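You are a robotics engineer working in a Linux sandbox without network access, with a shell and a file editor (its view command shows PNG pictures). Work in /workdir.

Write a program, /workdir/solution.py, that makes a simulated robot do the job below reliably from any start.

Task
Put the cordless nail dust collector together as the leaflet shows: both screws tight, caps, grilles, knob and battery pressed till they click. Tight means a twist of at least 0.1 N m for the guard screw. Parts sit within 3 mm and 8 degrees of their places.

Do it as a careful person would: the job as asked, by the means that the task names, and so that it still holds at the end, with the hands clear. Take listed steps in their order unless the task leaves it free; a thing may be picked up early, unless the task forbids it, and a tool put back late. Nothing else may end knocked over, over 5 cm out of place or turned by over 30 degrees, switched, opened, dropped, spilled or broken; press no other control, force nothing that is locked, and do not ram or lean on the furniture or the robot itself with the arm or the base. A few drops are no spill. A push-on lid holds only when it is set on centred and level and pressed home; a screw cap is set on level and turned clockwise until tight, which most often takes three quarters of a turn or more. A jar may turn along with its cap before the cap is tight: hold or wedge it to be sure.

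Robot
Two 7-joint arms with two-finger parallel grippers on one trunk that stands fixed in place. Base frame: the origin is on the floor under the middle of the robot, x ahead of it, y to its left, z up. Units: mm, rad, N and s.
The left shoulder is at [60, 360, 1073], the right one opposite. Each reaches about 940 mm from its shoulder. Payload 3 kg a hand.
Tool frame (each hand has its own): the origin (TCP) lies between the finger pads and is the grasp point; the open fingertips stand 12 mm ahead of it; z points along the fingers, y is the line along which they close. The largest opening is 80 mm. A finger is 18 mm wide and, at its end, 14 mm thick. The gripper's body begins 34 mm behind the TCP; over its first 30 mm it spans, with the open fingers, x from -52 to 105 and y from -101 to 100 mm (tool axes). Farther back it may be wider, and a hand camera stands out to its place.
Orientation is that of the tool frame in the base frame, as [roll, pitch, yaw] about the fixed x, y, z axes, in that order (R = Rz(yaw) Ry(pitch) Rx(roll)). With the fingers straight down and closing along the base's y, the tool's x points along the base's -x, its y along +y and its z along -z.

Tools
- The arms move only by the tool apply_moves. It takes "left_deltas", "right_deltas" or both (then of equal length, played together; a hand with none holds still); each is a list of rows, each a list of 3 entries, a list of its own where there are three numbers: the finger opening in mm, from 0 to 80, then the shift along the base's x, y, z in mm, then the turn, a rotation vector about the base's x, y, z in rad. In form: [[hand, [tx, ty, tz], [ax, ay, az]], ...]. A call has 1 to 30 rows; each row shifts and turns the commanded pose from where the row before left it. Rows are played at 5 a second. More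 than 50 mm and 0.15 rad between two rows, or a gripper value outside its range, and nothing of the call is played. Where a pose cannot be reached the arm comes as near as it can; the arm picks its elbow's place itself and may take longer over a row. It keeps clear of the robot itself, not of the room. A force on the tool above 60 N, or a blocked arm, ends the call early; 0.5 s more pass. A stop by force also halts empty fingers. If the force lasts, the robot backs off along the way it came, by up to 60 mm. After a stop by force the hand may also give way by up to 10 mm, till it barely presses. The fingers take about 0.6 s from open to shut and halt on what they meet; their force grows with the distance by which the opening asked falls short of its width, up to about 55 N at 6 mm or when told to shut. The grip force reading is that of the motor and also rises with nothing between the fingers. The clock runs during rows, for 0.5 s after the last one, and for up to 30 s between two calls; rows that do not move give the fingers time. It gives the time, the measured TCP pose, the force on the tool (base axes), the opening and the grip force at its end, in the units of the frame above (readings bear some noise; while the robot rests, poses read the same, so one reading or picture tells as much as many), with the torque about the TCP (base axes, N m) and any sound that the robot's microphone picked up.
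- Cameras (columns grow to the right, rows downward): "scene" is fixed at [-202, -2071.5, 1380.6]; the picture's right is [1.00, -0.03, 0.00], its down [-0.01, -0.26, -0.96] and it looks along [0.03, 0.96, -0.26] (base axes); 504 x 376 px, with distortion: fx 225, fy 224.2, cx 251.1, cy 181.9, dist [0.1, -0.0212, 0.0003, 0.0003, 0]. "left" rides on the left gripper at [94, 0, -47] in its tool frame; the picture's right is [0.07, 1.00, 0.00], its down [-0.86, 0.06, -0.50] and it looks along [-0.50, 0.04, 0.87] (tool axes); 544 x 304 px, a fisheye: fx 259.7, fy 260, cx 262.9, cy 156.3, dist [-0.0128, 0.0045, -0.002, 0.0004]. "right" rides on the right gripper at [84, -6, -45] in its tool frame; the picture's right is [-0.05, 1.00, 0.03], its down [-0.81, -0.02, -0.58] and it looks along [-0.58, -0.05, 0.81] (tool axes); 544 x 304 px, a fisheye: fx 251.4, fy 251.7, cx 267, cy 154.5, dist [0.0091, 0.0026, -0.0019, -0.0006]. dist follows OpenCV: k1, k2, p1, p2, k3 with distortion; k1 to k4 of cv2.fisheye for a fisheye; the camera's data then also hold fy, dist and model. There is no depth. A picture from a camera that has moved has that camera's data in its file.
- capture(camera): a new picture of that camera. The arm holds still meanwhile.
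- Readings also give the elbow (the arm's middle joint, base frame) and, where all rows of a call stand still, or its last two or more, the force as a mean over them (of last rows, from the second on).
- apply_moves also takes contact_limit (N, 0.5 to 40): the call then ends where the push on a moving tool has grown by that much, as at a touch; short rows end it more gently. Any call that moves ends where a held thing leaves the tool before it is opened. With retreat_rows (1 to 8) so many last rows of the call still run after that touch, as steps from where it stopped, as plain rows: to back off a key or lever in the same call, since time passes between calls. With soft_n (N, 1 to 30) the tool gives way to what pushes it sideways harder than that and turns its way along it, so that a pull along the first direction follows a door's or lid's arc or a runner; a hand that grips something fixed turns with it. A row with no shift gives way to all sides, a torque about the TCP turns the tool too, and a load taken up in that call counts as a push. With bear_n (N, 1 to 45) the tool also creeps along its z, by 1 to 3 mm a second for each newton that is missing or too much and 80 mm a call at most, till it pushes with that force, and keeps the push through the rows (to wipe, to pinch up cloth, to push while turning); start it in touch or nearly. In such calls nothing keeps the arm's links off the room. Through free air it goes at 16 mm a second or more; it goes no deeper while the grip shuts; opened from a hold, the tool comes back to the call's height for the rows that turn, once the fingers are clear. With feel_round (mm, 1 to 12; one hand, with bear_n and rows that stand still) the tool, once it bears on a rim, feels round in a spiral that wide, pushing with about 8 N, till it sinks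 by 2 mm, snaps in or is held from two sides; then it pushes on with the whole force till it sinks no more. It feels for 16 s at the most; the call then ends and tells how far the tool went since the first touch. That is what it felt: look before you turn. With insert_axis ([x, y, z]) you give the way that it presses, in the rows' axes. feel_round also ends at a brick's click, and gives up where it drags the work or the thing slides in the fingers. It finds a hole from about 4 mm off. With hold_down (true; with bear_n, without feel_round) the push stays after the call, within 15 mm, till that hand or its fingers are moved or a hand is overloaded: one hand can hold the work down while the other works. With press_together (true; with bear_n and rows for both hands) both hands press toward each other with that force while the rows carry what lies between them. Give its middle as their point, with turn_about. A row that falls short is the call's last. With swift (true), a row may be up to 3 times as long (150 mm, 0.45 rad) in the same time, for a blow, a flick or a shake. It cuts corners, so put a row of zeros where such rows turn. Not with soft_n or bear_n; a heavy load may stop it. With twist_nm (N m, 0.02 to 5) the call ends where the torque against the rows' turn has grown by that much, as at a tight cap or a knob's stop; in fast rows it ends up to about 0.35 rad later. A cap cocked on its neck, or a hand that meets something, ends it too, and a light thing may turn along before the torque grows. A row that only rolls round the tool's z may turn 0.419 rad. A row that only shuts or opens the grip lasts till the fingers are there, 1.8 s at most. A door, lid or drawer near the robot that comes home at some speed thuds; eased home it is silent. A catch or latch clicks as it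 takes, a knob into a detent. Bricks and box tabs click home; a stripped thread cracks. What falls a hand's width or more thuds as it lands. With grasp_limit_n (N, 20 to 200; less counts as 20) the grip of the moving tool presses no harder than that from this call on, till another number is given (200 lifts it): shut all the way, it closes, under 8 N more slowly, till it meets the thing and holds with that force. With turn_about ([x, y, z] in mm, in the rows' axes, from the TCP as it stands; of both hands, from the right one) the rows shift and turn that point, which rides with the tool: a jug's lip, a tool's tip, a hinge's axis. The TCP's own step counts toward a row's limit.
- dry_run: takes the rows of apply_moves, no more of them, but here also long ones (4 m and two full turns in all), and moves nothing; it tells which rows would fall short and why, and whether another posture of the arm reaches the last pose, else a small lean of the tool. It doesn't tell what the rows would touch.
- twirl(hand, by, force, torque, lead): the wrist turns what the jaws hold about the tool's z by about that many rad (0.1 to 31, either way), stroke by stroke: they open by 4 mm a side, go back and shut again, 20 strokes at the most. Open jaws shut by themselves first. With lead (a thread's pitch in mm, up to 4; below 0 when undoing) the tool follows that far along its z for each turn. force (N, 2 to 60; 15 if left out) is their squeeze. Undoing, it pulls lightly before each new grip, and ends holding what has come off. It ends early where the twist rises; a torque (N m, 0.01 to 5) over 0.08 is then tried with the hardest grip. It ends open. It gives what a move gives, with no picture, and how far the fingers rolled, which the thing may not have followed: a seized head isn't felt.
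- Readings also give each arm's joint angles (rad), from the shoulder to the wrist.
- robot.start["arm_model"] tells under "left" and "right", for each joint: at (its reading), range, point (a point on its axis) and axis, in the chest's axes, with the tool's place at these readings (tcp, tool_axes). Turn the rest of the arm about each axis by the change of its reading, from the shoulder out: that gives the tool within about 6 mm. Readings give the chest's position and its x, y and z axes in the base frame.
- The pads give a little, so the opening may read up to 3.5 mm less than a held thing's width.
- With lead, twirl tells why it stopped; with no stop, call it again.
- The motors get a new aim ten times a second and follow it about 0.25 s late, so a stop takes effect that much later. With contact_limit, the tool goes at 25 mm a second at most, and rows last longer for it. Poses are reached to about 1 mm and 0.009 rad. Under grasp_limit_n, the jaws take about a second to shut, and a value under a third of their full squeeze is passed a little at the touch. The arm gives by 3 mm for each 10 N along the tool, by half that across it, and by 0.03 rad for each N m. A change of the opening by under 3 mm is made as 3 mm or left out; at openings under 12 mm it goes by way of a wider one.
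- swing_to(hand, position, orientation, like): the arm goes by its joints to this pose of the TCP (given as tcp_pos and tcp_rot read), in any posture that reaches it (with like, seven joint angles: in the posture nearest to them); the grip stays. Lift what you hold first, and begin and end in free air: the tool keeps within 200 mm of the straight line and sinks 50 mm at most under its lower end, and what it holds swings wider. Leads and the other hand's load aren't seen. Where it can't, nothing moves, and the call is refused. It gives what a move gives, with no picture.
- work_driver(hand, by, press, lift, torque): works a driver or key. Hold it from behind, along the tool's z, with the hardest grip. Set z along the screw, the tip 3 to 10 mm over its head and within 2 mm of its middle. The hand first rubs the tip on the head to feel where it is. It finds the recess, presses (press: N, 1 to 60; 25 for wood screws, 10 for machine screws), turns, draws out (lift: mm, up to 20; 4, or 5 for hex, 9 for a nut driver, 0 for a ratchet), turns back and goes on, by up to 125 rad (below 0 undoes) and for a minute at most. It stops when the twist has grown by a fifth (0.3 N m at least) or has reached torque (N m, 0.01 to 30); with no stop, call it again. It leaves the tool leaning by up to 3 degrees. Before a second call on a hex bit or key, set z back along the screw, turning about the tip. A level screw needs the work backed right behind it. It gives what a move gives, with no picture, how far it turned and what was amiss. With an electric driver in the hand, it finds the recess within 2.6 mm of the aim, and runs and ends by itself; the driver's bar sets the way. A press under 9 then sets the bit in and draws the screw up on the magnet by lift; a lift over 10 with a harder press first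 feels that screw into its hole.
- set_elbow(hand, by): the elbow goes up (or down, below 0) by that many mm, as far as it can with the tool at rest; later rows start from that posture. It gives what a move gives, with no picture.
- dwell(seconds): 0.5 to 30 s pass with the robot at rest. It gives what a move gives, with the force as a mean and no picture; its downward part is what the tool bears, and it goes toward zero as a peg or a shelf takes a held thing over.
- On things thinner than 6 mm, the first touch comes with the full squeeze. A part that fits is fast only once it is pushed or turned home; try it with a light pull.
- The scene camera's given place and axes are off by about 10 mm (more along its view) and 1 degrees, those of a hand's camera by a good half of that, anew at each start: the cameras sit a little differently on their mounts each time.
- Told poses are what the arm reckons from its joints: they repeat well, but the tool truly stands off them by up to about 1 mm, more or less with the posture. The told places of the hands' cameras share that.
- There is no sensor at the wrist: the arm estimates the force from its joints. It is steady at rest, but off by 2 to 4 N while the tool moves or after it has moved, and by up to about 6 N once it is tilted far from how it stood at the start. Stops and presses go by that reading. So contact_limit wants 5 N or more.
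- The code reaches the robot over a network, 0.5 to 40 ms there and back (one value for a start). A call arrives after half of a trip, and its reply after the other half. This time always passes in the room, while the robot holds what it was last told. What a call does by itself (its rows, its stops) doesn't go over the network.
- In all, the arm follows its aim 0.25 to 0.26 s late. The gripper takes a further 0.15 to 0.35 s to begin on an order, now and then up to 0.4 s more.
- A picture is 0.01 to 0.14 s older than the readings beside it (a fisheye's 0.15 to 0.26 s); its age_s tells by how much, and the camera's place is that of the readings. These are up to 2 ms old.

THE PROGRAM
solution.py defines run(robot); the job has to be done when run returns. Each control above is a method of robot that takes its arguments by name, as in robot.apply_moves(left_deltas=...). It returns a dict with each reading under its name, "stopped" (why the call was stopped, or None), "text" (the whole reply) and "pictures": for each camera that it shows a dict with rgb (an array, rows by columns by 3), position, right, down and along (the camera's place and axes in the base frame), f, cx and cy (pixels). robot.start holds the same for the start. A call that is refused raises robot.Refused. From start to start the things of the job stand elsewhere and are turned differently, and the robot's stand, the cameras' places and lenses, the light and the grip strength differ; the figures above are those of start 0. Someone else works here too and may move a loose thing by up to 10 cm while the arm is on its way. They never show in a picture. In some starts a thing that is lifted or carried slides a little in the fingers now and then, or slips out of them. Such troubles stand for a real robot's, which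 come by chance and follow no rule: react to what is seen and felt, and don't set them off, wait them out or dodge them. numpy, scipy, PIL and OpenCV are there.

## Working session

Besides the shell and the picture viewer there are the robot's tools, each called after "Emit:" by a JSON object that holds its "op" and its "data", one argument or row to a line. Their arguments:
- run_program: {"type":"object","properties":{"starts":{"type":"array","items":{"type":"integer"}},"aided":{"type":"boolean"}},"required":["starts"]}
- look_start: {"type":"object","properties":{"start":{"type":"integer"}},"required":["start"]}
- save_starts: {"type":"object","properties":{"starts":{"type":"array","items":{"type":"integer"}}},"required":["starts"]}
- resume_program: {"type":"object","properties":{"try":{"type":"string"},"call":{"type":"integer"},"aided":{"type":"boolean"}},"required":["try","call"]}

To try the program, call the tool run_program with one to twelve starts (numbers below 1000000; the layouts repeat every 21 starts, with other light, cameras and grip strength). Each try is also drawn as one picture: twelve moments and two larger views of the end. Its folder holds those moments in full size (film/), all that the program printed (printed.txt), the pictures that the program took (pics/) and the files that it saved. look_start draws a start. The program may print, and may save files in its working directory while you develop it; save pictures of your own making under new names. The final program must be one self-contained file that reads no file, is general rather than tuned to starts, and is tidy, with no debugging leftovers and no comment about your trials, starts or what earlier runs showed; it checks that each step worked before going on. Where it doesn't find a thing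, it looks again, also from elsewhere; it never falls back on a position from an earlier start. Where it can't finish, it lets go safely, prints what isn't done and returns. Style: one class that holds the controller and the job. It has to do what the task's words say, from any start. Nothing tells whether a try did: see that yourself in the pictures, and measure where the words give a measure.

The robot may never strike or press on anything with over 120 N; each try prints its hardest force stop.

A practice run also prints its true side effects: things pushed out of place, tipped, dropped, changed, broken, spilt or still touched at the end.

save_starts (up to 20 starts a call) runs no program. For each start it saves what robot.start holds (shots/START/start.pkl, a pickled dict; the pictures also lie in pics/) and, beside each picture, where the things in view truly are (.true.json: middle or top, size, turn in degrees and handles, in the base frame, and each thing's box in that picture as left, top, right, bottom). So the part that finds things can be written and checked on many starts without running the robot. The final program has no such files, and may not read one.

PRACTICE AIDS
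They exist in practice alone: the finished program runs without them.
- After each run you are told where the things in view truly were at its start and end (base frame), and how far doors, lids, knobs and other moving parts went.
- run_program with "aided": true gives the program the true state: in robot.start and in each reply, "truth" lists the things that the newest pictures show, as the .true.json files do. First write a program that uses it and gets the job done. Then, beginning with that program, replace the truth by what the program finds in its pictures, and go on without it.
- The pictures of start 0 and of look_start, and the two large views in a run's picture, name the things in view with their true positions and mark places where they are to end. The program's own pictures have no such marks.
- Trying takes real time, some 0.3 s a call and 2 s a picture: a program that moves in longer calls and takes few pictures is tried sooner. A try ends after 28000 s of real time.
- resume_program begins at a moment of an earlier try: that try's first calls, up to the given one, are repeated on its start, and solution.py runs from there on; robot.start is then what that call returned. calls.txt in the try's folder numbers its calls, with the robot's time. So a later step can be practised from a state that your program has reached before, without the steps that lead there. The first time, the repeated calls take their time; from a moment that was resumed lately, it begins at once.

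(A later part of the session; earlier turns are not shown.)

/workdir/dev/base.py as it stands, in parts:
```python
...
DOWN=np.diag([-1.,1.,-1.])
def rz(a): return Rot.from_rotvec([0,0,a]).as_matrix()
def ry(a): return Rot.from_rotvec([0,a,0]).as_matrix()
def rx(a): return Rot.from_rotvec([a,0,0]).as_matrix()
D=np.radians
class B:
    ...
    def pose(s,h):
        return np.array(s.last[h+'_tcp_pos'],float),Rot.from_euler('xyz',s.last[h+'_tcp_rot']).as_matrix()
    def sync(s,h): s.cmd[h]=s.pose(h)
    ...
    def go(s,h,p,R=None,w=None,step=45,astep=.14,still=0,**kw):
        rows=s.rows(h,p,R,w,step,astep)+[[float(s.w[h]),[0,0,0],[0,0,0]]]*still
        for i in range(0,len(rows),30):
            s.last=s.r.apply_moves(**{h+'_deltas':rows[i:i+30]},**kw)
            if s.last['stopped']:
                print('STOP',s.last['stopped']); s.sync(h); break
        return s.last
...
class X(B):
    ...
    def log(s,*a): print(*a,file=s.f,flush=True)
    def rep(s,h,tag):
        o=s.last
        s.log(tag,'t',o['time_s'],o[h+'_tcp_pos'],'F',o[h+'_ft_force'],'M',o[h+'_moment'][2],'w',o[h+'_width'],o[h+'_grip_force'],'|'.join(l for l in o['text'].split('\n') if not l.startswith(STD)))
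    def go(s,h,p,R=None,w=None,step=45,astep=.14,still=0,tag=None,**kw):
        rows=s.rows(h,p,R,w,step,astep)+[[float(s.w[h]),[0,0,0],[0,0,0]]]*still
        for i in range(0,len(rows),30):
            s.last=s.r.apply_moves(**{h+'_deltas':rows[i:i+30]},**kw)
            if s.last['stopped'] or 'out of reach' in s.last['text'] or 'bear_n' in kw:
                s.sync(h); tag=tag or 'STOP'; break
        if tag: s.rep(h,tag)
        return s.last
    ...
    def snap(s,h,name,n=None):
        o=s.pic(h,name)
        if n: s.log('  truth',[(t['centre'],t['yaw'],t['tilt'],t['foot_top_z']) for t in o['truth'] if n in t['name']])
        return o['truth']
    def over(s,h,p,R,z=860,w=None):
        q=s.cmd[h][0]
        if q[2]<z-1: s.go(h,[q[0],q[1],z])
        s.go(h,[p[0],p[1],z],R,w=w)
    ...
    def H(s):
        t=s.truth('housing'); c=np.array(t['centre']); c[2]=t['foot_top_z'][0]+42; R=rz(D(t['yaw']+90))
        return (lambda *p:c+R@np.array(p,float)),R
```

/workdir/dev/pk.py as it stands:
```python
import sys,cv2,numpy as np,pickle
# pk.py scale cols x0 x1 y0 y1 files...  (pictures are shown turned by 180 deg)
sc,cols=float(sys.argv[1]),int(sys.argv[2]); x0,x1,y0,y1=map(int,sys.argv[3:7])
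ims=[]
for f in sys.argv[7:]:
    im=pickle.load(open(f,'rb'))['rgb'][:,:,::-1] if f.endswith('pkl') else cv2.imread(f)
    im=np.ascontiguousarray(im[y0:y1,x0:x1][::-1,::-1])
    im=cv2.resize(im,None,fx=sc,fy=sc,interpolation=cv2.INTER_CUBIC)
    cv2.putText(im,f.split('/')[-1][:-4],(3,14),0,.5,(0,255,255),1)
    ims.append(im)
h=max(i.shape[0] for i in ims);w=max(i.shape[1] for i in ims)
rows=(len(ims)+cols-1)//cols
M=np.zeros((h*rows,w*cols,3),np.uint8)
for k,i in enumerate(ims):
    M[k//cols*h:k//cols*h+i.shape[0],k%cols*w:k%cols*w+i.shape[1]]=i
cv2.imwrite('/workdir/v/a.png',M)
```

```bash
cd /workdir; cd $(ls -d runs/* | tail -1); pwd; cat log.txt; tail -1 calls.txt
```

```text
/workdir/runs/008_start18
== wheel right
down t 6.3 [564.7, 14.1, 748.3] F [-0.2, 0.5, 1.3] M -0.1 w 35.1 0.0 
grip t 8.0 [564.7, 14.1, 748.4] F [-0.3, 0.5, 1.5] M -0.1 w 17.6 37.7 left_mean force: [0.45, -2.06, -1.16]|right_mean force: [-0.26, 0.54, 1.48]
lift t 9.1 [564.3, 13.3, 788.0] F [0.1, 1.2, -2.2] M -0.22 w 17.6 38.6 
hover t 12.9 [722.6, -96.4, 789.4] F [1.2, 1.4, -0.2] M -0.1 w 17.0 37.7 left_mean force: [-0.8, 0.96, 0.07]|right_mean force: [0.92, 1.37, -0.9]
  truth [([715.0, 333.0, 736.0], 141.0, 0, [727.0, 745.0]), ([722.0, -97.0, 777.0], 108.0, 0, [768.0, 786.0])]
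touch t 14.7 [722.7, -95.4, 760.6] F [0.5, 0.7, 2.3] M -0.1 w 17.0 38.1 
seat z [722.12780483 -96.24890843 760.5       ]
feel t 19.7 [721.8, -95.3, 760.2] F [0.7, 1.7, 0.3] M -0.2 w 17.0 38.0 left_mean force: [-1.12, 0.72, -0.05]|right_mean force: [0.18, 1.39, 7.48]|the right tool went since the first touch: [-0.8, 0.1, 0.0]|stopped in row 6 (right hand): it sank and bears again, or is held from two sides; the commanded pose is now the measured one
bear t 22.1 [722.5, -95.0, 760.3] F [-4.6, -0.4, 10.3] M -0.16 w 17.0 37.3 left_mean force: [-1.69, 0.54, -0.21]|right_mean force: [-3.69, 0.02, 9.28]
open t 24.0 [722.3, -95.0, 760.3] F [1.6, 2.2, -1.0] M -0.06 w 28.1 0.1 left_mean force: [-1.09, -0.09, 0.24]|right_mean force: [1.41, 2.17, -0.79]
  truth [([715.0, 333.0, 736.0], 141.0, 0, [727.0, 745.0]), ([722.0, -96.0, 748.0], 110.0, 0, [739.0, 757.0])]
== wheel left
down t 33.9 [715.0, 333.2, 749.0] F [-0.3, -0.6, 0.3] M 0.13 w 34.8 0.0 
grip t 35.6 [715.0, 333.2, 749.1] F [-0.4, -0.7, 0.3] M 0.14 w 17.8 37.9 left_mean force: [-0.39, -0.64, 0.28]|right_mean force: [0.26, 1.73, -1.6]
lift t 36.8 [714.4, 333.6, 788.4] F [0.2, 0.7, -0.8] M 0.07 w 17.8 38.7 
hover t 41.1 [729.6, -13.7, 790.2] F [-1.7, 0.1, 1.6] M 0.03 w 17.8 37.8 left_mean force: [-0.88, -0.21, 0.73]|right_mean force: [0.86, 0.71, -1.02]
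  truth [([729.0, -14.0, 778.0], 141.0, 0, [769.0, 787.0]), ([722.0, -96.0, 748.0], 110.0, 0, [739.0, 757.0])]
touch t 42.4 [730.1, -13.9, 784.8] F [0.2, 0.4, 0.4] M 0.15 w 17.8 38.4 stopped in row 1 (left hand): the force on the tool changed by as much as was asked; the commanded pose now lies on the row's line, as far along as the tool got
seat z [727.84783567 -14.44865631 760.5       ]
feel t 48.8 [727.8, -13.7, 760.8] F [-0.2, -0.7, 3.8] M 0.17 w 17.8 38.5 left_mean force: [-0.3, -0.93, 7.29]|right_mean force: [0.5, 0.55, -0.77]|the left tool went since the first touch: [-2.6, 0.7, -24.0]|stopped in row 6 (left hand): it sank and bears again, or is held from two sides; the commanded pose is now the measured one
bear t 51.2 [728.0, -14.0, 760.8] F [-2.6, 0.6, 9.3] M 0.17 w 17.8 38.1 left_mean force: [-2.98, 0.91, 9.38]|right_mean force: [0.38, 0.34, -0.58]
open t 53.3 [727.9, -13.9, 760.8] F [0.3, -1.2, 2.0] M 0.16 w 27.8 0.1 left_mean force: [0.28, -1.25, 2.07]|right_mean force: [0.17, 0.37, -0.75]
  truth [([728.0, -14.0, 748.0], 141.0, 0, [739.0, 757.0]), ([722.0, -96.0, 748.0], 110.0, 0, [739.0, 757.0])]
== cap right
down t 66.0 [593.8, -107.1, 740.1] F [1.3, 0.5, 0.3] M -0.1 w 35.1 0.1 stopped in row 1 (right hand): the force on the tool changed by as much as was asked; the commanded pose now lies on the row's line, as far along as the tool got
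grip t 68.4 [593.8, -107.0, 740.1] F [0.6, 0.1, 2.5] M -0.09 w 15.9 37.9 left_mean force: [-0.72, 0.0, -0.27]|right_mean force: [1.26, 0.46, 0.55]
lift t 69.6 [592.6, -107.7, 780.5] F [0.7, 0.1, -0.9] M -0.26 w 15.9 37.4 
hover t 72.9 [721.5, -97.1, 781.2] F [2.1, -0.5, -1.1] M -0.1 w 15.9 38.0 left_mean force: [0.4, -0.64, 1.1]|right_mean force: [2.26, -0.22, -1.56]
  truth [([721.0, -98.0, 773.0], 128.0, 0, [768.0, 778.0])]
touch t 74.1 [721.8, -96.6, 776.3] F [3.7, -0.2, 0.5] M -0.21 w 15.9 38.1 stopped in row 1 (right hand): the force on the tool changed by as much as was asked; the commanded pose now lies on the row's line, as far along as the tool got
seat z [722.12780483 -96.24890843 771.5       ]
feel t 78.8 [722.2, -95.3, 770.6] F [-0.7, 0.0, 3.0] M -0.08 w 15.9 38.1 left_mean force: [-1.16, -1.11, 0.94]|right_mean force: [2.0, -1.08, 10.3]|the right tool went since the first touch: [0.0, 1.7, -5.6]|heard: snap|stopped in row 6 (right hand): it sank and bears again, or is held from two sides; the commanded pose is now the measured one
bear t 81.1 [722.5, -95.3, 770.4] F [-18.0, -8.3, 40.4] M -0.06 w 15.9 37.8 left_mean force: [-0.3, 0.5, 0.66]|right_mean force: [-15.75, -6.86, 33.92]
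open t 83.5 [722.5, -95.3, 770.5] F [2.7, 0.7, -0.4] M -0.16 w 27.8 0.1 left_mean force: [0.47, -0.63, 0.12]|right_mean force: [2.46, 0.71, -0.13]
  truth [([722.0, -96.0, 763.0], 127.0, 0, [758.0, 768.0])]
== cap left
down t 93.8 [584.3, 312.9, 739.8] F [1.1, -0.6, 5.2] M 0.14 w 34.8 0.2 
grip t 95.5 [584.4, 313.1, 739.8] F [-0.5, 0.9, 6.4] M 0.19 w 15.7 38.1 left_mean force: [-0.41, 0.62, 6.35]|right_mean force: [0.64, 1.25, -0.5]
lift t 96.6 [584.2, 313.0, 778.4] F [-1.2, 0.7, -0.9] M -0.05 w 15.7 37.8 
hover t 101.3 [729.9, -13.8, 778.4] F [0.0, -0.3, 2.8] M 0.22 w 15.7 38.2 left_mean force: [-0.07, -0.19, 1.82]|right_mean force: [1.84, 0.94, -0.96]
  truth [([722.0, -96.0, 763.0], 127.0, 0, [758.0, 768.0]), ([730.0, -15.0, 772.0], 154.0, 0, [766.0, 777.0])]
touch t 102.5 [730.2, -14.4, 775.4] F [-0.5, -0.5, 0.4] M 0.17 w 15.7 37.4 stopped in row 1 (left hand): the force on the tool changed by as much as was asked; the commanded pose now lies on the row's line, as far along as the tool got
seat z [727.84783567 -14.44865631 771.5       ]
feel t 108.5 [727.5, -13.8, 769.7] F [-5.3, 2.1, 6.5] M 0.06 w 15.7 38.1 left_mean force: [-0.87, 0.11, 10.11]|right_mean force: [2.34, 0.89, -0.89]|the left tool went since the first touch: [-2.8, 0.6, -5.6]|heard: snap|stopped in row 6 (left hand): it sank and bears again, or is held from two sides; the commanded pose is now the measured one
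bear t 110.9 [727.7, -13.9, 769.5] F [-22.5, 12.5, 39.4] M 0.08 w 15.7 38.1 left_mean force: [-19.74, 10.9, 33.95]|right_mean force: [2.11, 1.08, -0.94]
open t 113.9 [728.2, -14.1, 770.9] F [0.3, -1.5, 0.4] M -0.02 w 27.5 0.2 left_mean force: [0.27, -1.53, 0.66]|right_mean force: [1.2, 1.38, -1.41]|heard: pop
  truth [([722.0, -96.0, 763.0], 127.0, 0, [758.0, 768.0]), ([728.0, -15.0, 764.0], 155.0, 0, [759.0, 769.0])]
== guard
down t 119.9 [840.0, 240.7, 749.7] F [-1.2, 0.1, 0.7] M 0.12 w 24.6 0.0 stopped in row 1 (left hand): the force on the tool changed by as much as was asked; the commanded pose now lies on the row's line, as far along as the tool got
grip t 121.6 [840.0, 240.6, 749.7] F [-1.2, -0.4, 0.8] M 0.14 w 7.6 38.0 left_mean force: [-1.25, 0.06, 1.05]|right_mean force: [2.15, -0.22, -0.5]
lift t 122.7 [839.0, 239.6, 790.7] F [0.0, 0.7, 0.2] M -0.01 w 7.6 38.2 
hover t 127.1 [724.0, -55.7, 804.9] F [-0.5, -0.1, -2.1] M 0.22 w 7.6 38.0 left_mean force: [-0.25, 0.16, -0.9]|right_mean force: [1.82, -0.49, -0.47]
  truth [([723.0, -56.0, 795.0], 86.0, 0, [782.0, 807.0])]
touch t 128.5 [724.8, -55.4, 791.8] F [-1.4, 1.2, 1.2] M 0.25 w 7.6 38.0 stopped in row 1 (left hand): the force on the tool changed by as much as was asked; the commanded pose now lies on the row's line, as far along as the tool got
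seat z [724.98782025 -55.34878237 793.        ]
feel t 145.7 [723.0, -53.6, 791.8] F [4.6, -3.3, 2.2] M 0.47 w 7.6 38.3 left_mean force: [0.23, 0.66, 6.69]|right_mean force: [1.57, -0.6, -0.81]|the left tool went since the first touch: [-1.9, 1.8, 0.0]
open t 147.6 [723.0, -53.6, 791.9] F [-0.9, 0.1, 1.5] M 0.08 w 21.6 0.7 left_mean force: [-0.9, -0.1, 1.63]|right_mean force: [1.38, -1.06, 0.61]
  truth [([723.0, -54.0, 781.0], 86.0, 0, [769.0, 793.0])]
  truth [([725.0, -436.0, 732.0], -139.0, 74, [723.0, 740.0]), ([876.0, -340.0, 720.0], 42.0, 74, [711.0, 728.0])]
  truth [([725.0, -436.0, 732.0], -139.0, 74, [723.0, 740.0]), ([876.0, -340.0, 720.0], 42.0, 74, [711.0, 728.0])]
88 158.6 s capture
```

```bash
cd /workdir
cat dev/base.py > solution.py; cat >> solution.py <<'E'
def run(robot):
    b=X(robot); H,RH=b.H(); h='right'
    c=np.array([725,-436,732.])
    for k,(yaw,pit) in enumerate(((0,15),(80,15),(-80,15))):
        R=rz(D(yaw))@ry(D(pit))@DOWN
        b.over(h,c,R); b.go(h,c+[0,0,50]+rz(D(yaw))@[20,0,0],still=2); b.snap(h,'s%d'%k,'guard screw')
    b.over(h,c,DOWN)
E
```

```text
(no output)
```

Emit:
{"op": "resume_program", "data": {
  "try": "008_start18",
  "call": 88,
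  "aided": true
}}

```text
start 18: the program ran to its end; ended at 179 s after 13 calls; force stops 0; side effects: none; picture: runs/009_start18/film.png
truly, at the start (base frame, mm): fan guard middle [839.0, 240.0, 739.0], turned 74.0 degrees; fan wheel middle [715.0, 333.0, 736.0], turned 141.0 degrees; filter cartridge middle [792.0, -238.0, 737.0], turned 113.0 degrees; fan wheel middle [564.0, 14.0, 736.0], turned 104.0 degrees; filter cartridge middle [787.0, -325.0, 737.0], turned 88.0 degrees; wrist rest middle [632.0, 262.0, 746.0], turned 86.0 degrees; hub cap middle [593.0, -107.0, 732.0], turned 128.0 degrees; filter grille middle [810.0, -431.0, 733.0], turned -13.0 degrees; hub cap middle [584.0, 313.0, 732.0], turned 154.0 degrees; filter grille middle [647.0, -455.0, 733.0], turned 10.0 degrees; speed knob middle [650.0, -343.0, 735.0], turned 99.0 degrees; battery pack middle [721.0, -377.0, 737.0], turned -76.0 degrees; cross screwdriver middle [579.0, -336.0, 743.0], turned -94.0 degrees; dust collector housing middle [720.0, -55.0, 754.0], turned -94.0 degrees; dust collector board middle [715.0, -55.0, 729.0], turned -94.0 degrees
truly, at the end (base frame, mm): fan guard middle [723.0, -54.0, 781.0], turned 86.0 degrees; fan wheel middle [727.0, -14.0, 748.0], turned 141.0 degrees; filter cartridge middle [792.0, -238.0, 737.0], turned 113.0 degrees; fan wheel middle [721.0, -96.0, 748.0], turned 110.0 degrees; filter cartridge middle [787.0, -325.0, 737.0], turned 88.0 degrees; wrist rest middle [632.0, 262.0, 746.0], turned 86.0 degrees; hub cap middle [720.0, -96.0, 763.0], turned 127.0 degrees; guard screw middle [725.0, -436.0, 732.0], turned -139.0 degrees; filter grille middle [810.0, -431.0, 733.0], turned -13.0 degrees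; hub cap middle [727.0, -14.0, 764.0], turned 155.0 degrees; guard screw middle [876.0, -340.0, 720.0], turned 42.0 degrees; filter grille middle [647.0, -455.0, 733.0], turned 10.0 degrees; speed knob middle [650.0, -343.0, 735.0], turned 99.0 degrees; battery pack middle [721.0, -377.0, 737.0], turned -76.0 degrees; cross screwdriver middle [579.0, -336.0, 743.0], turned -94.0 degrees; dust collector housing middle [718.0, -54.0, 754.0], turned -94.0 degrees
```

```bash
cd /workdir; cd $(ls -d runs/* | tail -1); pwd; cat log.txt; tail -1 calls.txt; python3 ../../dev/pk.py 1.6 2 0 544 0 304 s?.pkl ../008_start18/s1.pkl
```

```text
/workdir/runs/009_start18
  truth [([725.0, -436.0, 732.0], -139.0, 74, [723.0, 740.0]), ([876.0, -340.0, 720.0], 42.0, 74, [711.0, 728.0])]
  truth [([725.0, -436.0, 732.0], -139.0, 74, [723.0, 740.0])]
  truth [([725.0, -436.0, 732.0], -139.0, 74, [723.0, 740.0]), ([876.0, -340.0, 720.0], 42.0, 74, [711.0, 728.0])]
101 179.1 s apply_moves
```

View /workdir/v/a.png

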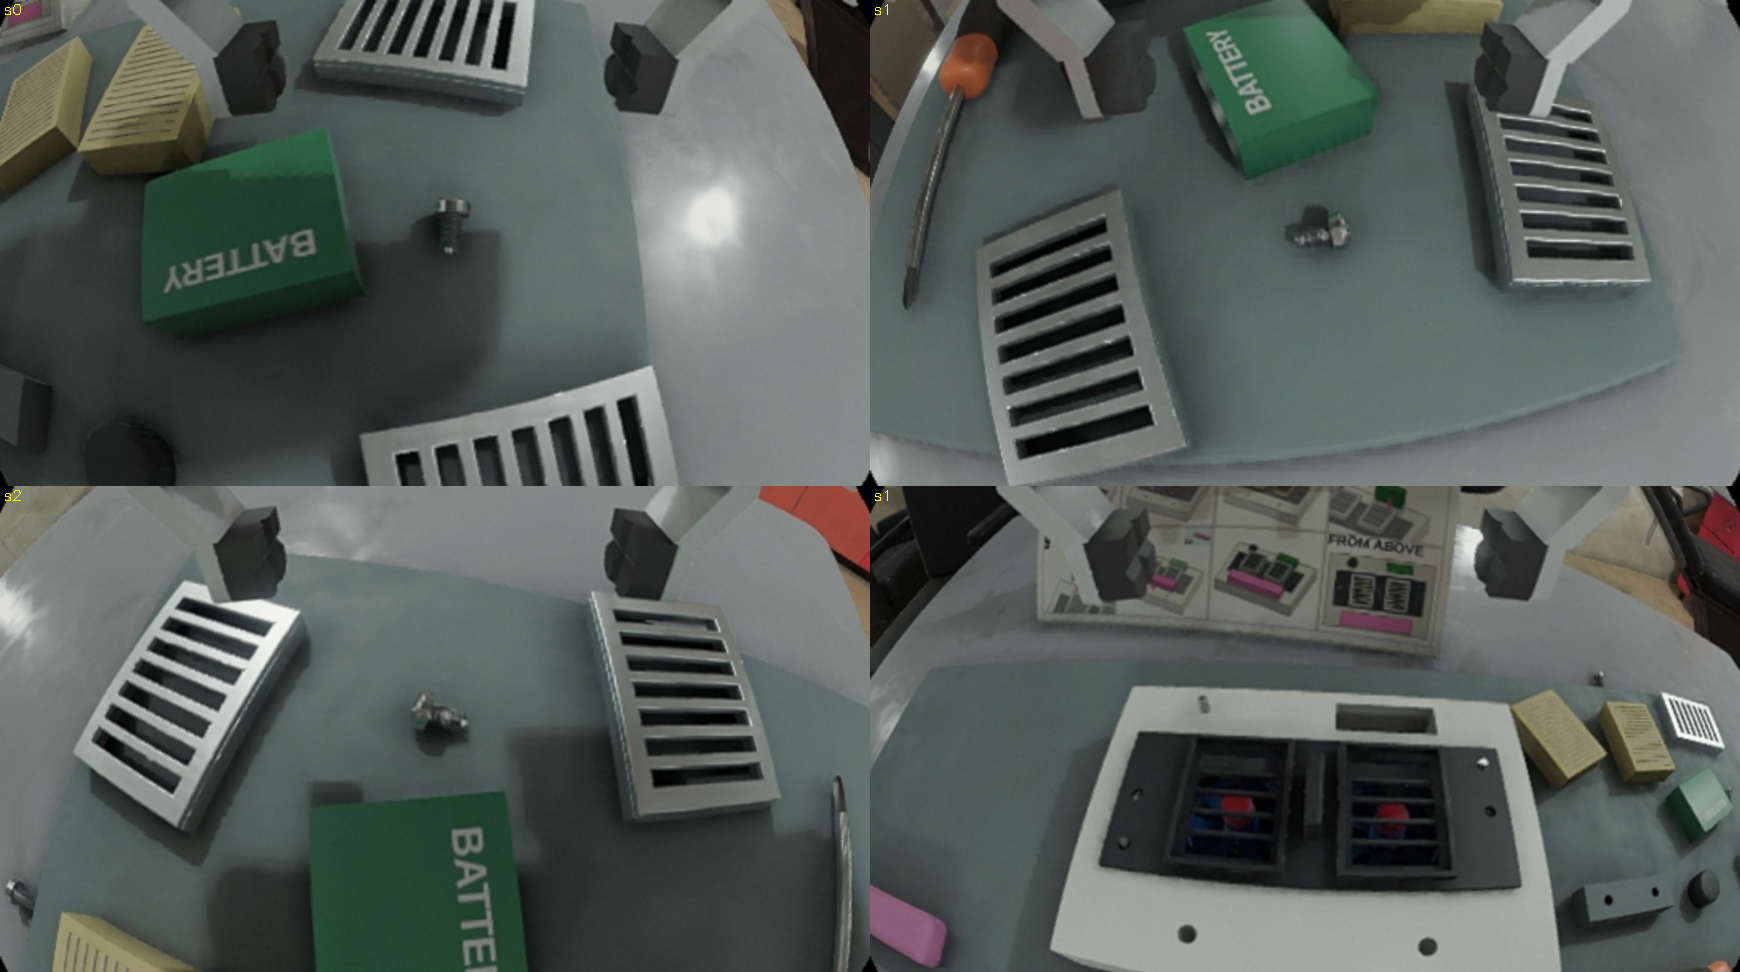

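```bash
cd /workdir; cat >> dev/base.py <<'E'
    def fine(s,h,p,R=None,tag=None):
        p=np.array(p,float); R=s.cmd[h][1] if R is None else R; e=[]
        s.go(h,p,R,still=1)
        for i in range(4):
            s.sync(h); e.append(np.round(s.cmd[h][0]-p,1).tolist()+[round(float(np.degrees(Rot.from_matrix(R@s.cmd[h][1].T).magnitude())),2)])
            if np.linalg.norm(s.cmd[h][0]-p)<.3 or i==3: break
            s.go(h,p,R)
        s.cmd[h]=(p,R)
        s.log(' fine',e)
        if tag: s.rep(h,tag)
E
cat dev/base.py > solution.py; cat >> solution.py <<'E'
def run(robot):
    b=X(robot); h='right'; Z=np.array([0,0,1.])
    H=lambda *p:np.array([718.2,-54,769])+rz(D(-4))@np.array(p,float)
    p=np.array([729,-436,740.])
    b.over(h,p,DOWN,w=22); b.fine(h,p+6*Z); b.go(h,p-3*Z,step=1,contact_limit=5,tag='touch'); b.go(h,None,still=3,tag='rest')
    b.go(h,b.cmd[h][0]+.5*Z,tag='up'); b.go(h,None,w=0,still=2,tag='grip'); z=b.pose(h)[0][2]
    q=np.array([585,-130,z]); R=rz(D(-90))@DOWN
    b.over(h,q,R); b.snap(h,'a0','guard screw'); b.fine(h,q+6*Z); b.go(h,q,step=2,tag='put'); b.go(h,None,w=22,still=2); b.go(h,q+40*Z,still=2)
    T=b.snap(h,'a1','guard screw')
    c=np.array(min([t['centre'] for t in T if 'guard screw' in t['name']])); d=np.array([0,1.,0])
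    al=D(50); R=rz(D(-90))@ry(al)@DOWN
    head=c-4*d; head[2]=727+5.7
    low=12*np.cos(al)+9*np.sin(al); corner=R@[-9,0,12]
    p=np.array([head[0],head[1],727+.7])-corner
    b.over(h,p,R,z=830); b.fine(h,p+12*Z); b.snap(h,'a2','guard screw'); b.fine(h,p+5*Z); b.go(h,p-5*Z,step=1,contact_limit=5,tag='touch'); b.log('expect',p-.7*Z)
    b.go(h,b.cmd[h][0]+.5*Z,tag='up'); b.go(h,None,w=0,still=2,tag='grip'); b.snap(h,'a3','guard screw')
    p,Rm=b.pose(h); ax=np.cos(D(16))*d-np.sin(D(16))*Z; tip=R.T@(head+11.6*ax-p)
    b.go(h,p+40*Z,step=10,still=2); b.snap(h,'a4','guard screw')
    R=ry(al-D(74))@DOWN; p=H(5,-94,4)-R@tip
    b.over(h,p,R); b.fine(h,p+4*Z,tag='hover'); b.snap(h,'a5','guard screw'); b.log('hole',H(5,-94,4))
    b.go(h,p-9*Z,step=1,contact_limit=5,tag='touch'); b.log('expect',p); b.snap(h,'a6','guard screw')
E
```

```text
(no output)
```

Emit:
{"op": "resume_program", "data": {
  "try": "009_start18",
  "call": 101,
  "aided": true
}}

```text
start 18: the program ran to its end; ended at 225 s after 44 calls; force stops 3, the hardest at 190 N; side effects: dx guard is still touched; picture: runs/010_start18/film.png
truly, at the start (base frame, mm): fan guard middle [839.0, 240.0, 739.0], turned 74.0 degrees; fan wheel middle [715.0, 333.0, 736.0], turned 141.0 degrees; filter cartridge middle [792.0, -238.0, 737.0], turned 113.0 degrees; fan wheel middle [564.0, 14.0, 736.0], turned 104.0 degrees; filter cartridge middle [787.0, -325.0, 737.0], turned 88.0 degrees; wrist rest middle [632.0, 262.0, 746.0], turned 86.0 degrees; hub cap middle [593.0, -107.0, 732.0], turned 128.0 degrees; filter grille middle [810.0, -431.0, 733.0], turned -13.0 degrees; hub cap middle [584.0, 313.0, 732.0], turned 154.0 degrees; filter grille middle [647.0, -455.0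, 733.0], turned 10.0 degrees; speed knob middle [650.0, -343.0, 735.0], turned 99.0 degrees; battery pack middle [721.0, -377.0, 737.0], turned -76.0 degrees; cross screwdriver middle [579.0, -336.0, 743.0], turned -94.0 degrees; dust collector housing middle [720.0, -55.0, 754.0], turned -94.0 degrees; dust collector board middle [715.0, -55.0, 729.0], turned -94.0 degrees
truly, at the end (base frame, mm): fan guard middle [724.0, -54.0, 781.0], turned 86.0 degrees; filter cartridge middle [792.0, -238.0, 737.0], turned 113.0 degrees; filter cartridge middle [787.0, -325.0, 737.0], turned 88.0 degrees; wrist rest middle [632.0, 262.0, 746.0], turned 86.0 degrees; filter grille middle [810.0, -431.0, 733.0], turned -13.0 degrees; filter grille middle [647.0, -455.0, 733.0], turned 10.0 degrees; speed knob middle [650.0, -343.0, 735.0], turned 99.0 degrees; battery pack middle [721.0, -377.0, 737.0], turned -76.0 degrees; dust collector housing middle [718.0, -54.0, 754.0], turned -94.0 degrees; dust collector board middle [715.0, -55.0, 729.0], turned -94.0 degrees; cross screwdriver middle [579.0, -336.0, 743.0], turned -94.0 degrees; dust collector leaflet middle [1032.0, 18.0, 848.0], turned -101.0 degrees; practice hand stand middle [744.0, -57.0, 407.0], turned -94.0 degrees; practice hand board middle [739.0, -56.0, 391.0], turned -94.0 degrees
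```

```bash
cd /workdir; cd $(ls -d runs/* | tail -1); pwd; sed 's/left_mean force: [^|]*|//; s/; the commanded.*//' log.txt; tail -1 calls.txt; python3 ../../dev/pk.py 2.5 4 180 360 144 304 a?.pkl
```

```text
/workdir/runs/010_start18
 fine [[-0.1, 0.4, -0.4, 0.15], [-0.2, 0.7, 0.4, 0.15], [0.5, -0.4, 0.7, 0.15], [-0.1, -0.2, -0.3, 0.15]]
touch t 186.2 [728.4, -436.4, 740.2] F [2.9, 0.1, 0.9] M -0.07 w 22.4 0.1 stopped in row 9 (right hand): the force on the tool changed by as much as was asked
rest t 187.5 [728.5, -436.4, 740.2] F [3.0, 0.3, 0.9] M -0.07 w 22.4 0.1 right_mean force: [2.88, 0.27, 1.1]
up t 188.2 [728.5, -436.4, 740.2] F [3.0, 0.4, 1.0] M -0.07 w 22.4 0.1 
grip t 189.7 [728.6, -436.3, 740.6] F [2.8, -0.3, 0.6] M -0.11 w 9.7 38.2 right_mean force: [2.74, -0.03, 0.98]
  truth [([586.0, -127.0, 852.0], 131.0, 75, [843.0, 860.0]), ([876.0, -340.0, 720.0], 42.0, 74, [711.0, 728.0])]
 fine [[1.2, -0.1, -0.1, 0.3], [-0.2, -0.1, -0.1, 0.27]]
put t 197.0 [585.1, -129.6, 741.8] F [1.8, 0.7, 2.3] M -0.12 w 9.7 38.0 
  truth [([585.0, -127.0, 732.0], 130.0, 74, [723.0, 740.0]), ([876.0, -340.0, 720.0], 42.0, 74, [711.0, 728.0])]
STOP t 203.9 [584.3, -133.4, 759.8] F [4.3, 0.0, 1.2] M 0.15 w 21.9 0.1 stops so far: 1, the hardest at 190 N|stopped in row 3 (right hand): the force on the tool passed its limit at 190 N (the readings are from after the stop)
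 fine [[-0.7, 1.0, 5.5, 0.3], [0.5, 0.4, 4.1, 1.19], [0.4, 0.3, 4.2, 1.14], [0.5, 0.4, 4.4, 0.85]]
  truth [([585.0, -127.0, 732.0], 130.0, 74, [723.0, 740.0])]
STOP t 207.9 [586.9, -133.8, 756.4] F [-12.5, -0.8, 16.3] M -0.57 w 21.3 0.0 stops so far: 2, the hardest at 190 N|stopped in row 1 (right hand): the force on the tool passed its limit at 80 N (the readings are from after the stop)
STOP t 209.6 [587.0, -134.8, 756.9] F [-3.5, 1.8, 3.8] M -0.16 w 21.3 0.0 stops so far: 3, the hardest at 190 N|stopped in row 1 (right hand): the force on the tool passed its limit at 77 N (the readings are from after the stop)
 fine [[0.8, 0.3, 9.9, 2.5], [1.9, 0.6, 9.1, 3.64], [1.4, 0.3, 11.3, 1.44], [2.0, -0.4, 9.6, 3.31]]
touch t 210.4 [586.7, -135.0, 756.8] F [-1.1, 0.6, 2.5] M -0.3 w 21.6 0.0 stops so far: 3, the hardest at 190 N|stopped in row 1 (right hand): the force on the tool changed by as much as was asked
expect [ 585.         -134.40744483  741.6078513 ]
up t 211.1 [586.7, -134.9, 757.4] F [-4.9, -1.1, 3.7] M -0.56 w 21.3 0.0 stops so far: 3, the hardest at 190 N
grip t 212.6 [587.4, -134.8, 757.6] F [-0.3, -0.4, 3.0] M -0.14 w 0.0 27.3 right_mean force: [-1.26, -0.52, 2.97]|stops so far: 3, the hardest at 190 N
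  truth [([585.0, -127.0, 732.0], 130.0, 74, [723.0, 740.0])]
  truth [([585.0, -127.0, 732.0], 130.0, 74, [723.0, 740.0])]
 fine [[0.7, 0.0, 0.6, 0.57], [-0.3, 0.3, -0.5, 0.57], [-0.3, -0.2, 0.7, 0.34], [0.6, -0.2, -0.6, 0.33]]
hover t 222.1 [694.3, -145.9, 798.5] F [1.6, 0.7, -0.7] M -0.28 w 0.0 28.2 stops so far: 3, the hardest at 190 N
  truth []
hole [ 716.63071172 -148.11980309  773.        ]
touch t 225.4 [694.4, -145.9, 788.8] F [1.8, 0.7, 0.7] M -0.03 w 0.0 27.3 stops so far: 3, the hardest at 190 N|stopped in row 13 (right hand): the force on the tool changed by as much as was asked
expect [ 693.74271744 -145.71980309  795.1161646 ]
  truth []
145 225.4 s capture
```

View /workdir/v/a.png

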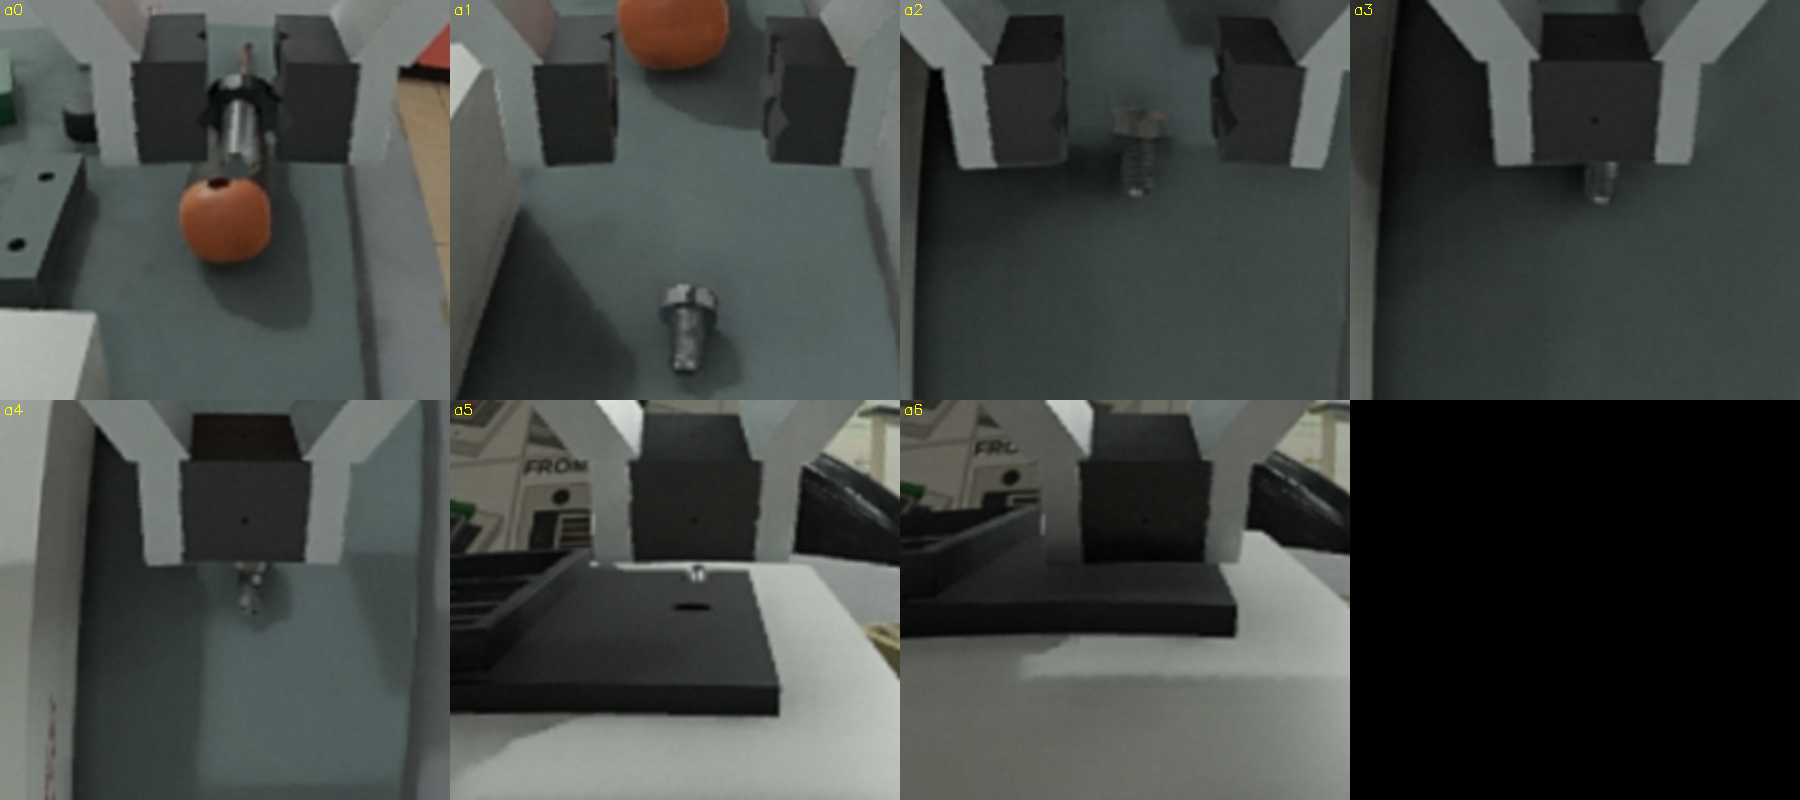

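```bash
cd /workdir
grep -n capture runs/010_start18/calls.txt | tail -7
cat dev/base.py > solution.py; cat >> solution.py <<'E'
def run(robot):
    b=X(robot); h='right'; Z=np.array([0,0,1.]); b.w[h]=22
    H=lambda *p:np.array([718.2,-54,769])+rz(D(-4))@np.array(p,float)
    c=np.array([585,-127,732.]); d=np.array([0,1.,0]); head=c-4*d; head[2]=727+5.7
    R=rz(D(90))@DOWN; p=np.array([head[0],head[1]-5,740.])
    b.over(h,p,DOWN); b.over(h,p,R); b.go(h,p+50*Z); b.go(h,p-3*Z,contact_limit=5,tag='touch'); b.snap(h,'a2','guard screw')
    b.go(h,b.cmd[h][0]+.3*Z,w=0,still=2,tag='grip'); b.snap(h,'a3','guard screw')
    p,Rm=b.pose(h); ax=np.cos(D(16))*d-np.sin(D(16))*Z; tip=R.T@(head+11.6*ax-p)
    b.go(h,p+40*Z,step=10,still=2); b.snap(h,'a4','guard screw')
    R=rz(D(-90))@ry(D(-74))@rz(np.pi)@DOWN
    R=rx(D(74))@rz(D(-90))@DOWN
    b.log(R,R@rz(D(90)).T@rz(D(90))@(rz(D(90))@DOWN).T@ax)
    p=H(5,-94,4)-R@tip
    b.over(h,p,DOWN,z=900); b.over(h,p,rz(D(-90))@DOWN,z=900); b.over(h,p,R,z=900); b.log(b.last['right_joint angles'])
    b.go(h,p+40*Z,contact_limit=10,tag='hover');b.go(h,p+4*Z,contact_limit=8,still=1,tag='hover'); b.snap(h,'a5','guard screw'); b.log('hole',H(5,-94,4))
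    b.go(h,p-9*Z,step=1,contact_limit=5,tag='touch'); b.log('expect',p); b.snap(h,'a6','guard screw')
E
```

```text
113:113 193.8 s capture
119:119 199.7 s capture
126:126 206.2 s capture
134:134 212.6 s capture
136:136 214.6 s capture
143:143 222.2 s capture
145:145 225.4 s capture
```

Emit:
{"op": "resume_program", "data": {
  "try": "010_start18",
  "call": 119,
  "aided": true
}}

```text
start 18: the program ran to its end; ended at 231 s after 19 calls; force stops 0; side effects: dx screw0 is still touched; picture: runs/011_start18/film.png
truly, at the start (base frame, mm): fan guard middle [839.0, 240.0, 739.0], turned 74.0 degrees; fan wheel middle [715.0, 333.0, 736.0], turned 141.0 degrees; filter cartridge middle [792.0, -238.0, 737.0], turned 113.0 degrees; fan wheel middle [564.0, 14.0, 736.0], turned 104.0 degrees; filter cartridge middle [787.0, -325.0, 737.0], turned 88.0 degrees; wrist rest middle [632.0, 262.0, 746.0], turned 86.0 degrees; hub cap middle [593.0, -107.0, 732.0], turned 128.0 degrees; filter grille middle [810.0, -431.0, 733.0], turned -13.0 degrees; hub cap middle [584.0, 313.0, 732.0], turned 154.0 degrees; filter grille middle [647.0, -455.0, 733.0], turned 10.0 degrees; speed knob middle [650.0, -343.0, 735.0], turned 99.0 degrees; battery pack middle [721.0, -377.0, 737.0], turned -76.0 degrees; cross screwdriver middle [579.0, -336.0, 743.0], turned -94.0 degrees; dust collector housing middle [720.0, -55.0, 754.0], turned -94.0 degrees; dust collector board middle [715.0, -55.0, 729.0], turned -94.0 degrees
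truly, at the end (base frame, mm): fan guard middle [724.0, -54.0, 781.0], turned 86.0 degrees; fan wheel middle [727.0, -14.0, 748.0], turned 141.0 degrees; filter cartridge middle [792.0, -238.0, 737.0], turned 113.0 degrees; fan wheel middle [721.0, -96.0, 748.0], turned 110.0 degrees; filter cartridge middle [787.0, -325.0, 737.0], turned 88.0 degrees; wrist rest middle [632.0, 262.0, 746.0], turned 86.0 degrees; hub cap middle [720.0, -96.0, 763.0], turned 127.0 degrees; guard screw middle [716.0, -149.0, 776.0], turned -71.0 degrees; filter grille middle [810.0, -431.0, 733.0], turned -13.0 degrees; hub cap middle [727.0, -14.0, 764.0], turned 155.0 degrees; filter grille middle [647.0, -455.0, 733.0], turned 10.0 degrees; speed knob middle [650.0, -343.0, 735.0], turned 99.0 degrees; battery pack middle [721.0, -377.0, 737.0], turned -76.0 degrees; dust collector housing middle [718.0, -55.0, 754.0], turned -94.0 degrees; dust collector board middle [715.0, -55.0, 729.0], turned -94.0 degrees; cross screwdriver middle [579.0, -336.0, 743.0], turned -94.0 degrees
```

```bash
cd /workdir; cd $(ls -d runs/* | tail -1); pwd; sed 's/left_mean force: [^|]*|//; s/; the commanded.*//' log.txt; tail -1 calls.txt; python3 ../../dev/pk.py 2.2 5 190 350 144 304 a?.pkl
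```

```text
/workdir/runs/011_start18
touch t 210.3 [585.1, -136.6, 740.0] F [0.7, 1.8, 2.1] M 0.11 w 21.9 0.0 stopped in row 2 (right hand): the force on the tool changed by as much as was asked
  truth [([585.0, -127.0, 732.0], 130.0, 74, [723.0, 740.0])]
grip t 211.8 [585.1, -136.6, 740.0] F [0.7, 1.9, 2.1] M 0.07 w 9.7 38.0 right_mean force: [0.75, 1.87, 2.08]
  truth [([585.0, -126.0, 732.0], 137.0, 75, [723.0, 740.0])]
  truth [([585.0, -126.0, 772.0], 137.0, 75, [763.0, 780.0])]
[[-2.22044605e-16  1.00000000e+00  0.00000000e+00]
 [ 2.75637356e-01  6.12037878e-17  9.61261696e-01]
 [ 9.61261696e-01  2.13442974e-16 -2.75637356e-01]] [ 4.26885947e-16 -1.65541848e-17 -1.00000000e+00]
[-0.201, 0.782, 0.311, 1.655, 1.243, 1.196, 0.796]
hover t 226.4 [716.6, -152.8, 832.0] F [1.3, -0.2, 1.2] M -0.07 w 9.7 37.8 
hover t 228.6 [716.6, -152.9, 795.7] F [1.6, 0.1, 1.1] M -0.07 w 9.7 37.6 
  truth [([717.0, -149.0, 783.0], -74.0, 2, [775.0, 791.0])]
hole [ 716.63071172 -148.11980309  773.        ]
touch t 230.9 [716.1, -152.6, 788.4] F [4.1, 0.3, 2.7] M 0.21 w 9.7 38.5 stopped in row 9 (right hand): the force on the tool changed by as much as was asked
expect [ 716.53071172 -153.59344428  791.99521819]
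  truth [([716.0, -149.0, 776.0], -71.0, 0, [768.0, 783.0])]
138 230.9 s capture
```

View /workdir/v/a.png

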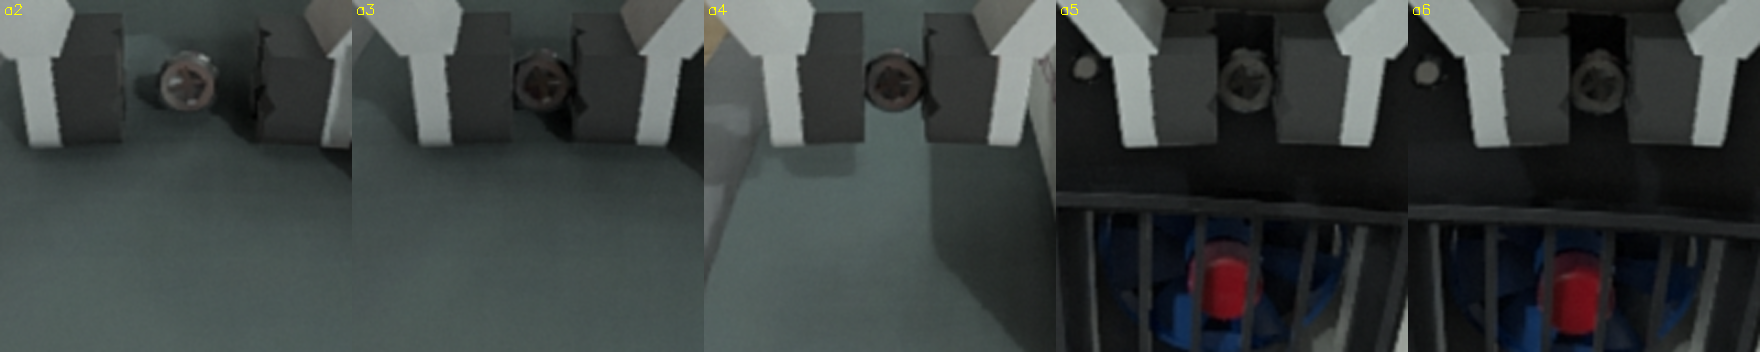

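```bash
cd /workdir; cat dev/base.py > solution.py; cat >> solution.py <<'E'
def run(robot):
    b=X(robot); h='right'; Z=np.array([0,0,1.]); b.w[h]=0
    H=lambda *p:np.array([718.2,-54.5,769])+rz(D(-4))@np.array(p,float)
    b.go(h,None,w=20,still=2,tag='open'); b.go(h,b.cmd[h][0]+30*Z,step=8); b.snap(h,'a0','guard screw')
    p=H(5,-94,22.5)
    b.over(h,p,rz(D(-90))@DOWN,z=900); b.over(h,p,DOWN,z=880); b.go(h,p+25*Z,still=2); b.snap(h,'a1','guard screw'); b.go(h,p,contact_limit=5,tag='down')
    for i in range(4):
        t=time.time(); b.last=robot.twirl(hand=h,by=12,force=20,torque=.2,lead=1.0); b.rep(h,'twirl %.0f'%(time.time()-t)); b.sync(h); b.w[h]=b.last[h+'_width']
        b.log(b.last['right_tcp_rot'],b.last['right_joint angles']); b.snap(h,'a%d'%(i+2),'guard screw')
E
```

```text
(no output)
```

Emit:
{"op": "resume_program", "data": {
  "try": "011_start18",
  "call": 138,
  "aided": true
}}

```text
start 18: the program ran to its end; ended at 445 s after 17 calls; force stops 0; side effects: the hand isn't clear of dx guard; picture: runs/012_start18/film.png
truly, at the start (base frame, mm): fan guard middle [839.0, 240.0, 739.0], turned 74.0 degrees; fan wheel middle [715.0, 333.0, 736.0], turned 141.0 degrees; filter cartridge middle [792.0, -238.0, 737.0], turned 113.0 degrees; fan wheel middle [564.0, 14.0, 736.0], turned 104.0 degrees; filter cartridge middle [787.0, -325.0, 737.0], turned 88.0 degrees; wrist rest middle [632.0, 262.0, 746.0], turned 86.0 degrees; hub cap middle [593.0, -107.0, 732.0], turned 128.0 degrees; filter grille middle [810.0, -431.0, 733.0], turned -13.0 degrees; hub cap middle [584.0, 313.0, 732.0], turned 154.0 degrees; filter grille middle [647.0, -455.0, 733.0], turned 10.0 degrees; speed knob middle [650.0, -343.0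, 735.0], turned 99.0 degrees; battery pack middle [721.0, -377.0, 737.0], turned -76.0 degrees; cross screwdriver middle [579.0, -336.0, 743.0], turned -94.0 degrees; dust collector housing middle [720.0, -55.0, 754.0], turned -94.0 degrees; dust collector board middle [715.0, -55.0, 729.0], turned -94.0 degrees
truly, at the end (base frame, mm): fan guard middle [723.0, -55.0, 781.0], turned 86.0 degrees; fan wheel middle [727.0, -14.0, 748.0], turned 141.0 degrees; filter cartridge middle [792.0, -238.0, 737.0], turned 113.0 degrees; fan wheel middle [720.0, -96.0, 748.0], turned 110.0 degrees; filter cartridge middle [787.0, -325.0, 737.0], turned 88.0 degrees; wrist rest middle [632.0, 262.0, 746.0], turned 86.0 degrees; hub cap middle [720.0, -96.0, 763.0], turned 127.0 degrees; guard screw middle [716.0, -149.0, 770.0], turned -78.0 degrees; filter grille middle [810.0, -431.0, 733.0], turned -13.0 degrees; hub cap middle [726.0, -14.0, 764.0], turned 155.0 degrees; guard screw middle [876.0, -340.0, 720.0], turned 42.0 degrees; filter grille middle [647.0, -455.0, 733.0], turned 10.0 degrees; speed knob middle [650.0, -343.0, 735.0], turned 99.0 degrees; battery pack middle [721.0, -377.0, 737.0], turned -76.0 degrees; dust collector housing middle [718.0, -55.0, 754.0], turned -94.0 degrees; dust collector board middle [715.0, -55.0, 729.0], turned -94.0 degrees
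```

```bash
cd /workdir; cd $(ls -d runs/* | tail -1); pwd; sed 's/left_mean force: [^|]*|//; s/; the commanded.*//' log.txt; cat calls.txt | tail -18; python3 ../../dev/pk.py 2 6 190 350 144 304 a?.pkl
```

```text
/workdir/runs/012_start18
open t 232.2 [716.5, -152.7, 788.6] F [1.7, -0.4, 1.7] M -0.05 w 19.7 0.1 right_mean force: [1.76, -0.33, 1.88]
  truth [([716.0, -149.0, 776.0], -72.0, 0, [768.0, 783.0])]
  truth [([716.0, -149.0, 776.0], -72.0, 0, [768.0, 783.0]), ([876.0, -340.0, 720.0], 42.0, 74, [711.0, 728.0])]
down t 242.9 [716.6, -148.5, 791.4] F [2.0, -0.4, -0.2] M 0.01 w 19.7 0.1 
twirl 139 t 292.0 [715.5, -148.1, 789.3] F [0.6, -0.1, 0.7] M 0.07 w 17.8 0.0 right_mean force: [0.63, 0.0, 0.56]|fingers rolled: 12.008|strokes: 6
[-3.136, -0.009, -2.604] [0.201, 0.82, 0.129, 1.602, -0.152, 0.738, -0.134]
  truth [([716.0, -149.0, 774.0], -40.0, 0, [766.0, 781.0]), ([876.0, -340.0, 720.0], 42.0, 74, [711.0, 728.0])]
twirl 139 t 341.4 [716.6, -147.2, 787.4] F [1.5, 1.6, -2.8] M -0.14 w 17.8 0.0 right_mean force: [1.48, 1.54, -2.89]|fingers rolled: 12.008|strokes: 6
[-3.128, -0.005, -2.058] [0.126, 0.833, 0.218, 1.604, -0.264, 0.728, -0.613]
  truth [([716.0, -149.0, 772.0], -9.0, 0, [765.0, 780.0])]
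twirl 196 t 383.9 [716.1, -147.8, 786.3] F [3.2, 1.5, -0.5] M -0.09 w 17.6 0.1 right_mean force: [3.15, 1.57, -0.43]|fingers rolled: 12.008|strokes: 5
[3.141, 0.017, 1.636] [0.55, 0.845, -0.271, 1.597, 0.274, 0.742, 1.669]
  truth [([716.0, -149.0, 770.0], 24.0, 0, [763.0, 778.0]), ([876.0, -340.0, 720.0], 42.0, 74, [711.0, 728.0])]
twirl 165 t 444.7 [715.2, -148.0, 787.5] F [3.0, 1.2, -0.6] M -0.21 w 17.0 0.1 right_mean force: [3.0, 1.14, -0.44]|fingers rolled: 10.036|strokes: 6|stopped: the twist at the wrist rose to the torque asked for
[-3.124, 0.003, -2.689] [0.23, 0.815, 0.098, 1.614, -0.134, 0.712, -0.052]
  truth [([716.0, -149.0, 770.0], -78.0, 0, [762.0, 777.0]), ([876.0, -340.0, 720.0], 42.0, 74, [711.0, 728.0])]
138 230.9 s capture
139 232.2 s apply_moves
140 233.5 s apply_moves
141 233.6 s capture
142 234.5 s apply_moves
143 237.1 s apply_moves
144 240.0 s apply_moves
145 241.3 s apply_moves
146 241.4 s capture
147 242.9 s apply_moves
148 292.0 s twirl
149 292.1 s capture
150 341.4 s twirl
151 341.4 s capture
152 383.9 s twirl
153 384.0 s capture
154 444.7 s twirl
155 444.7 s capture
```

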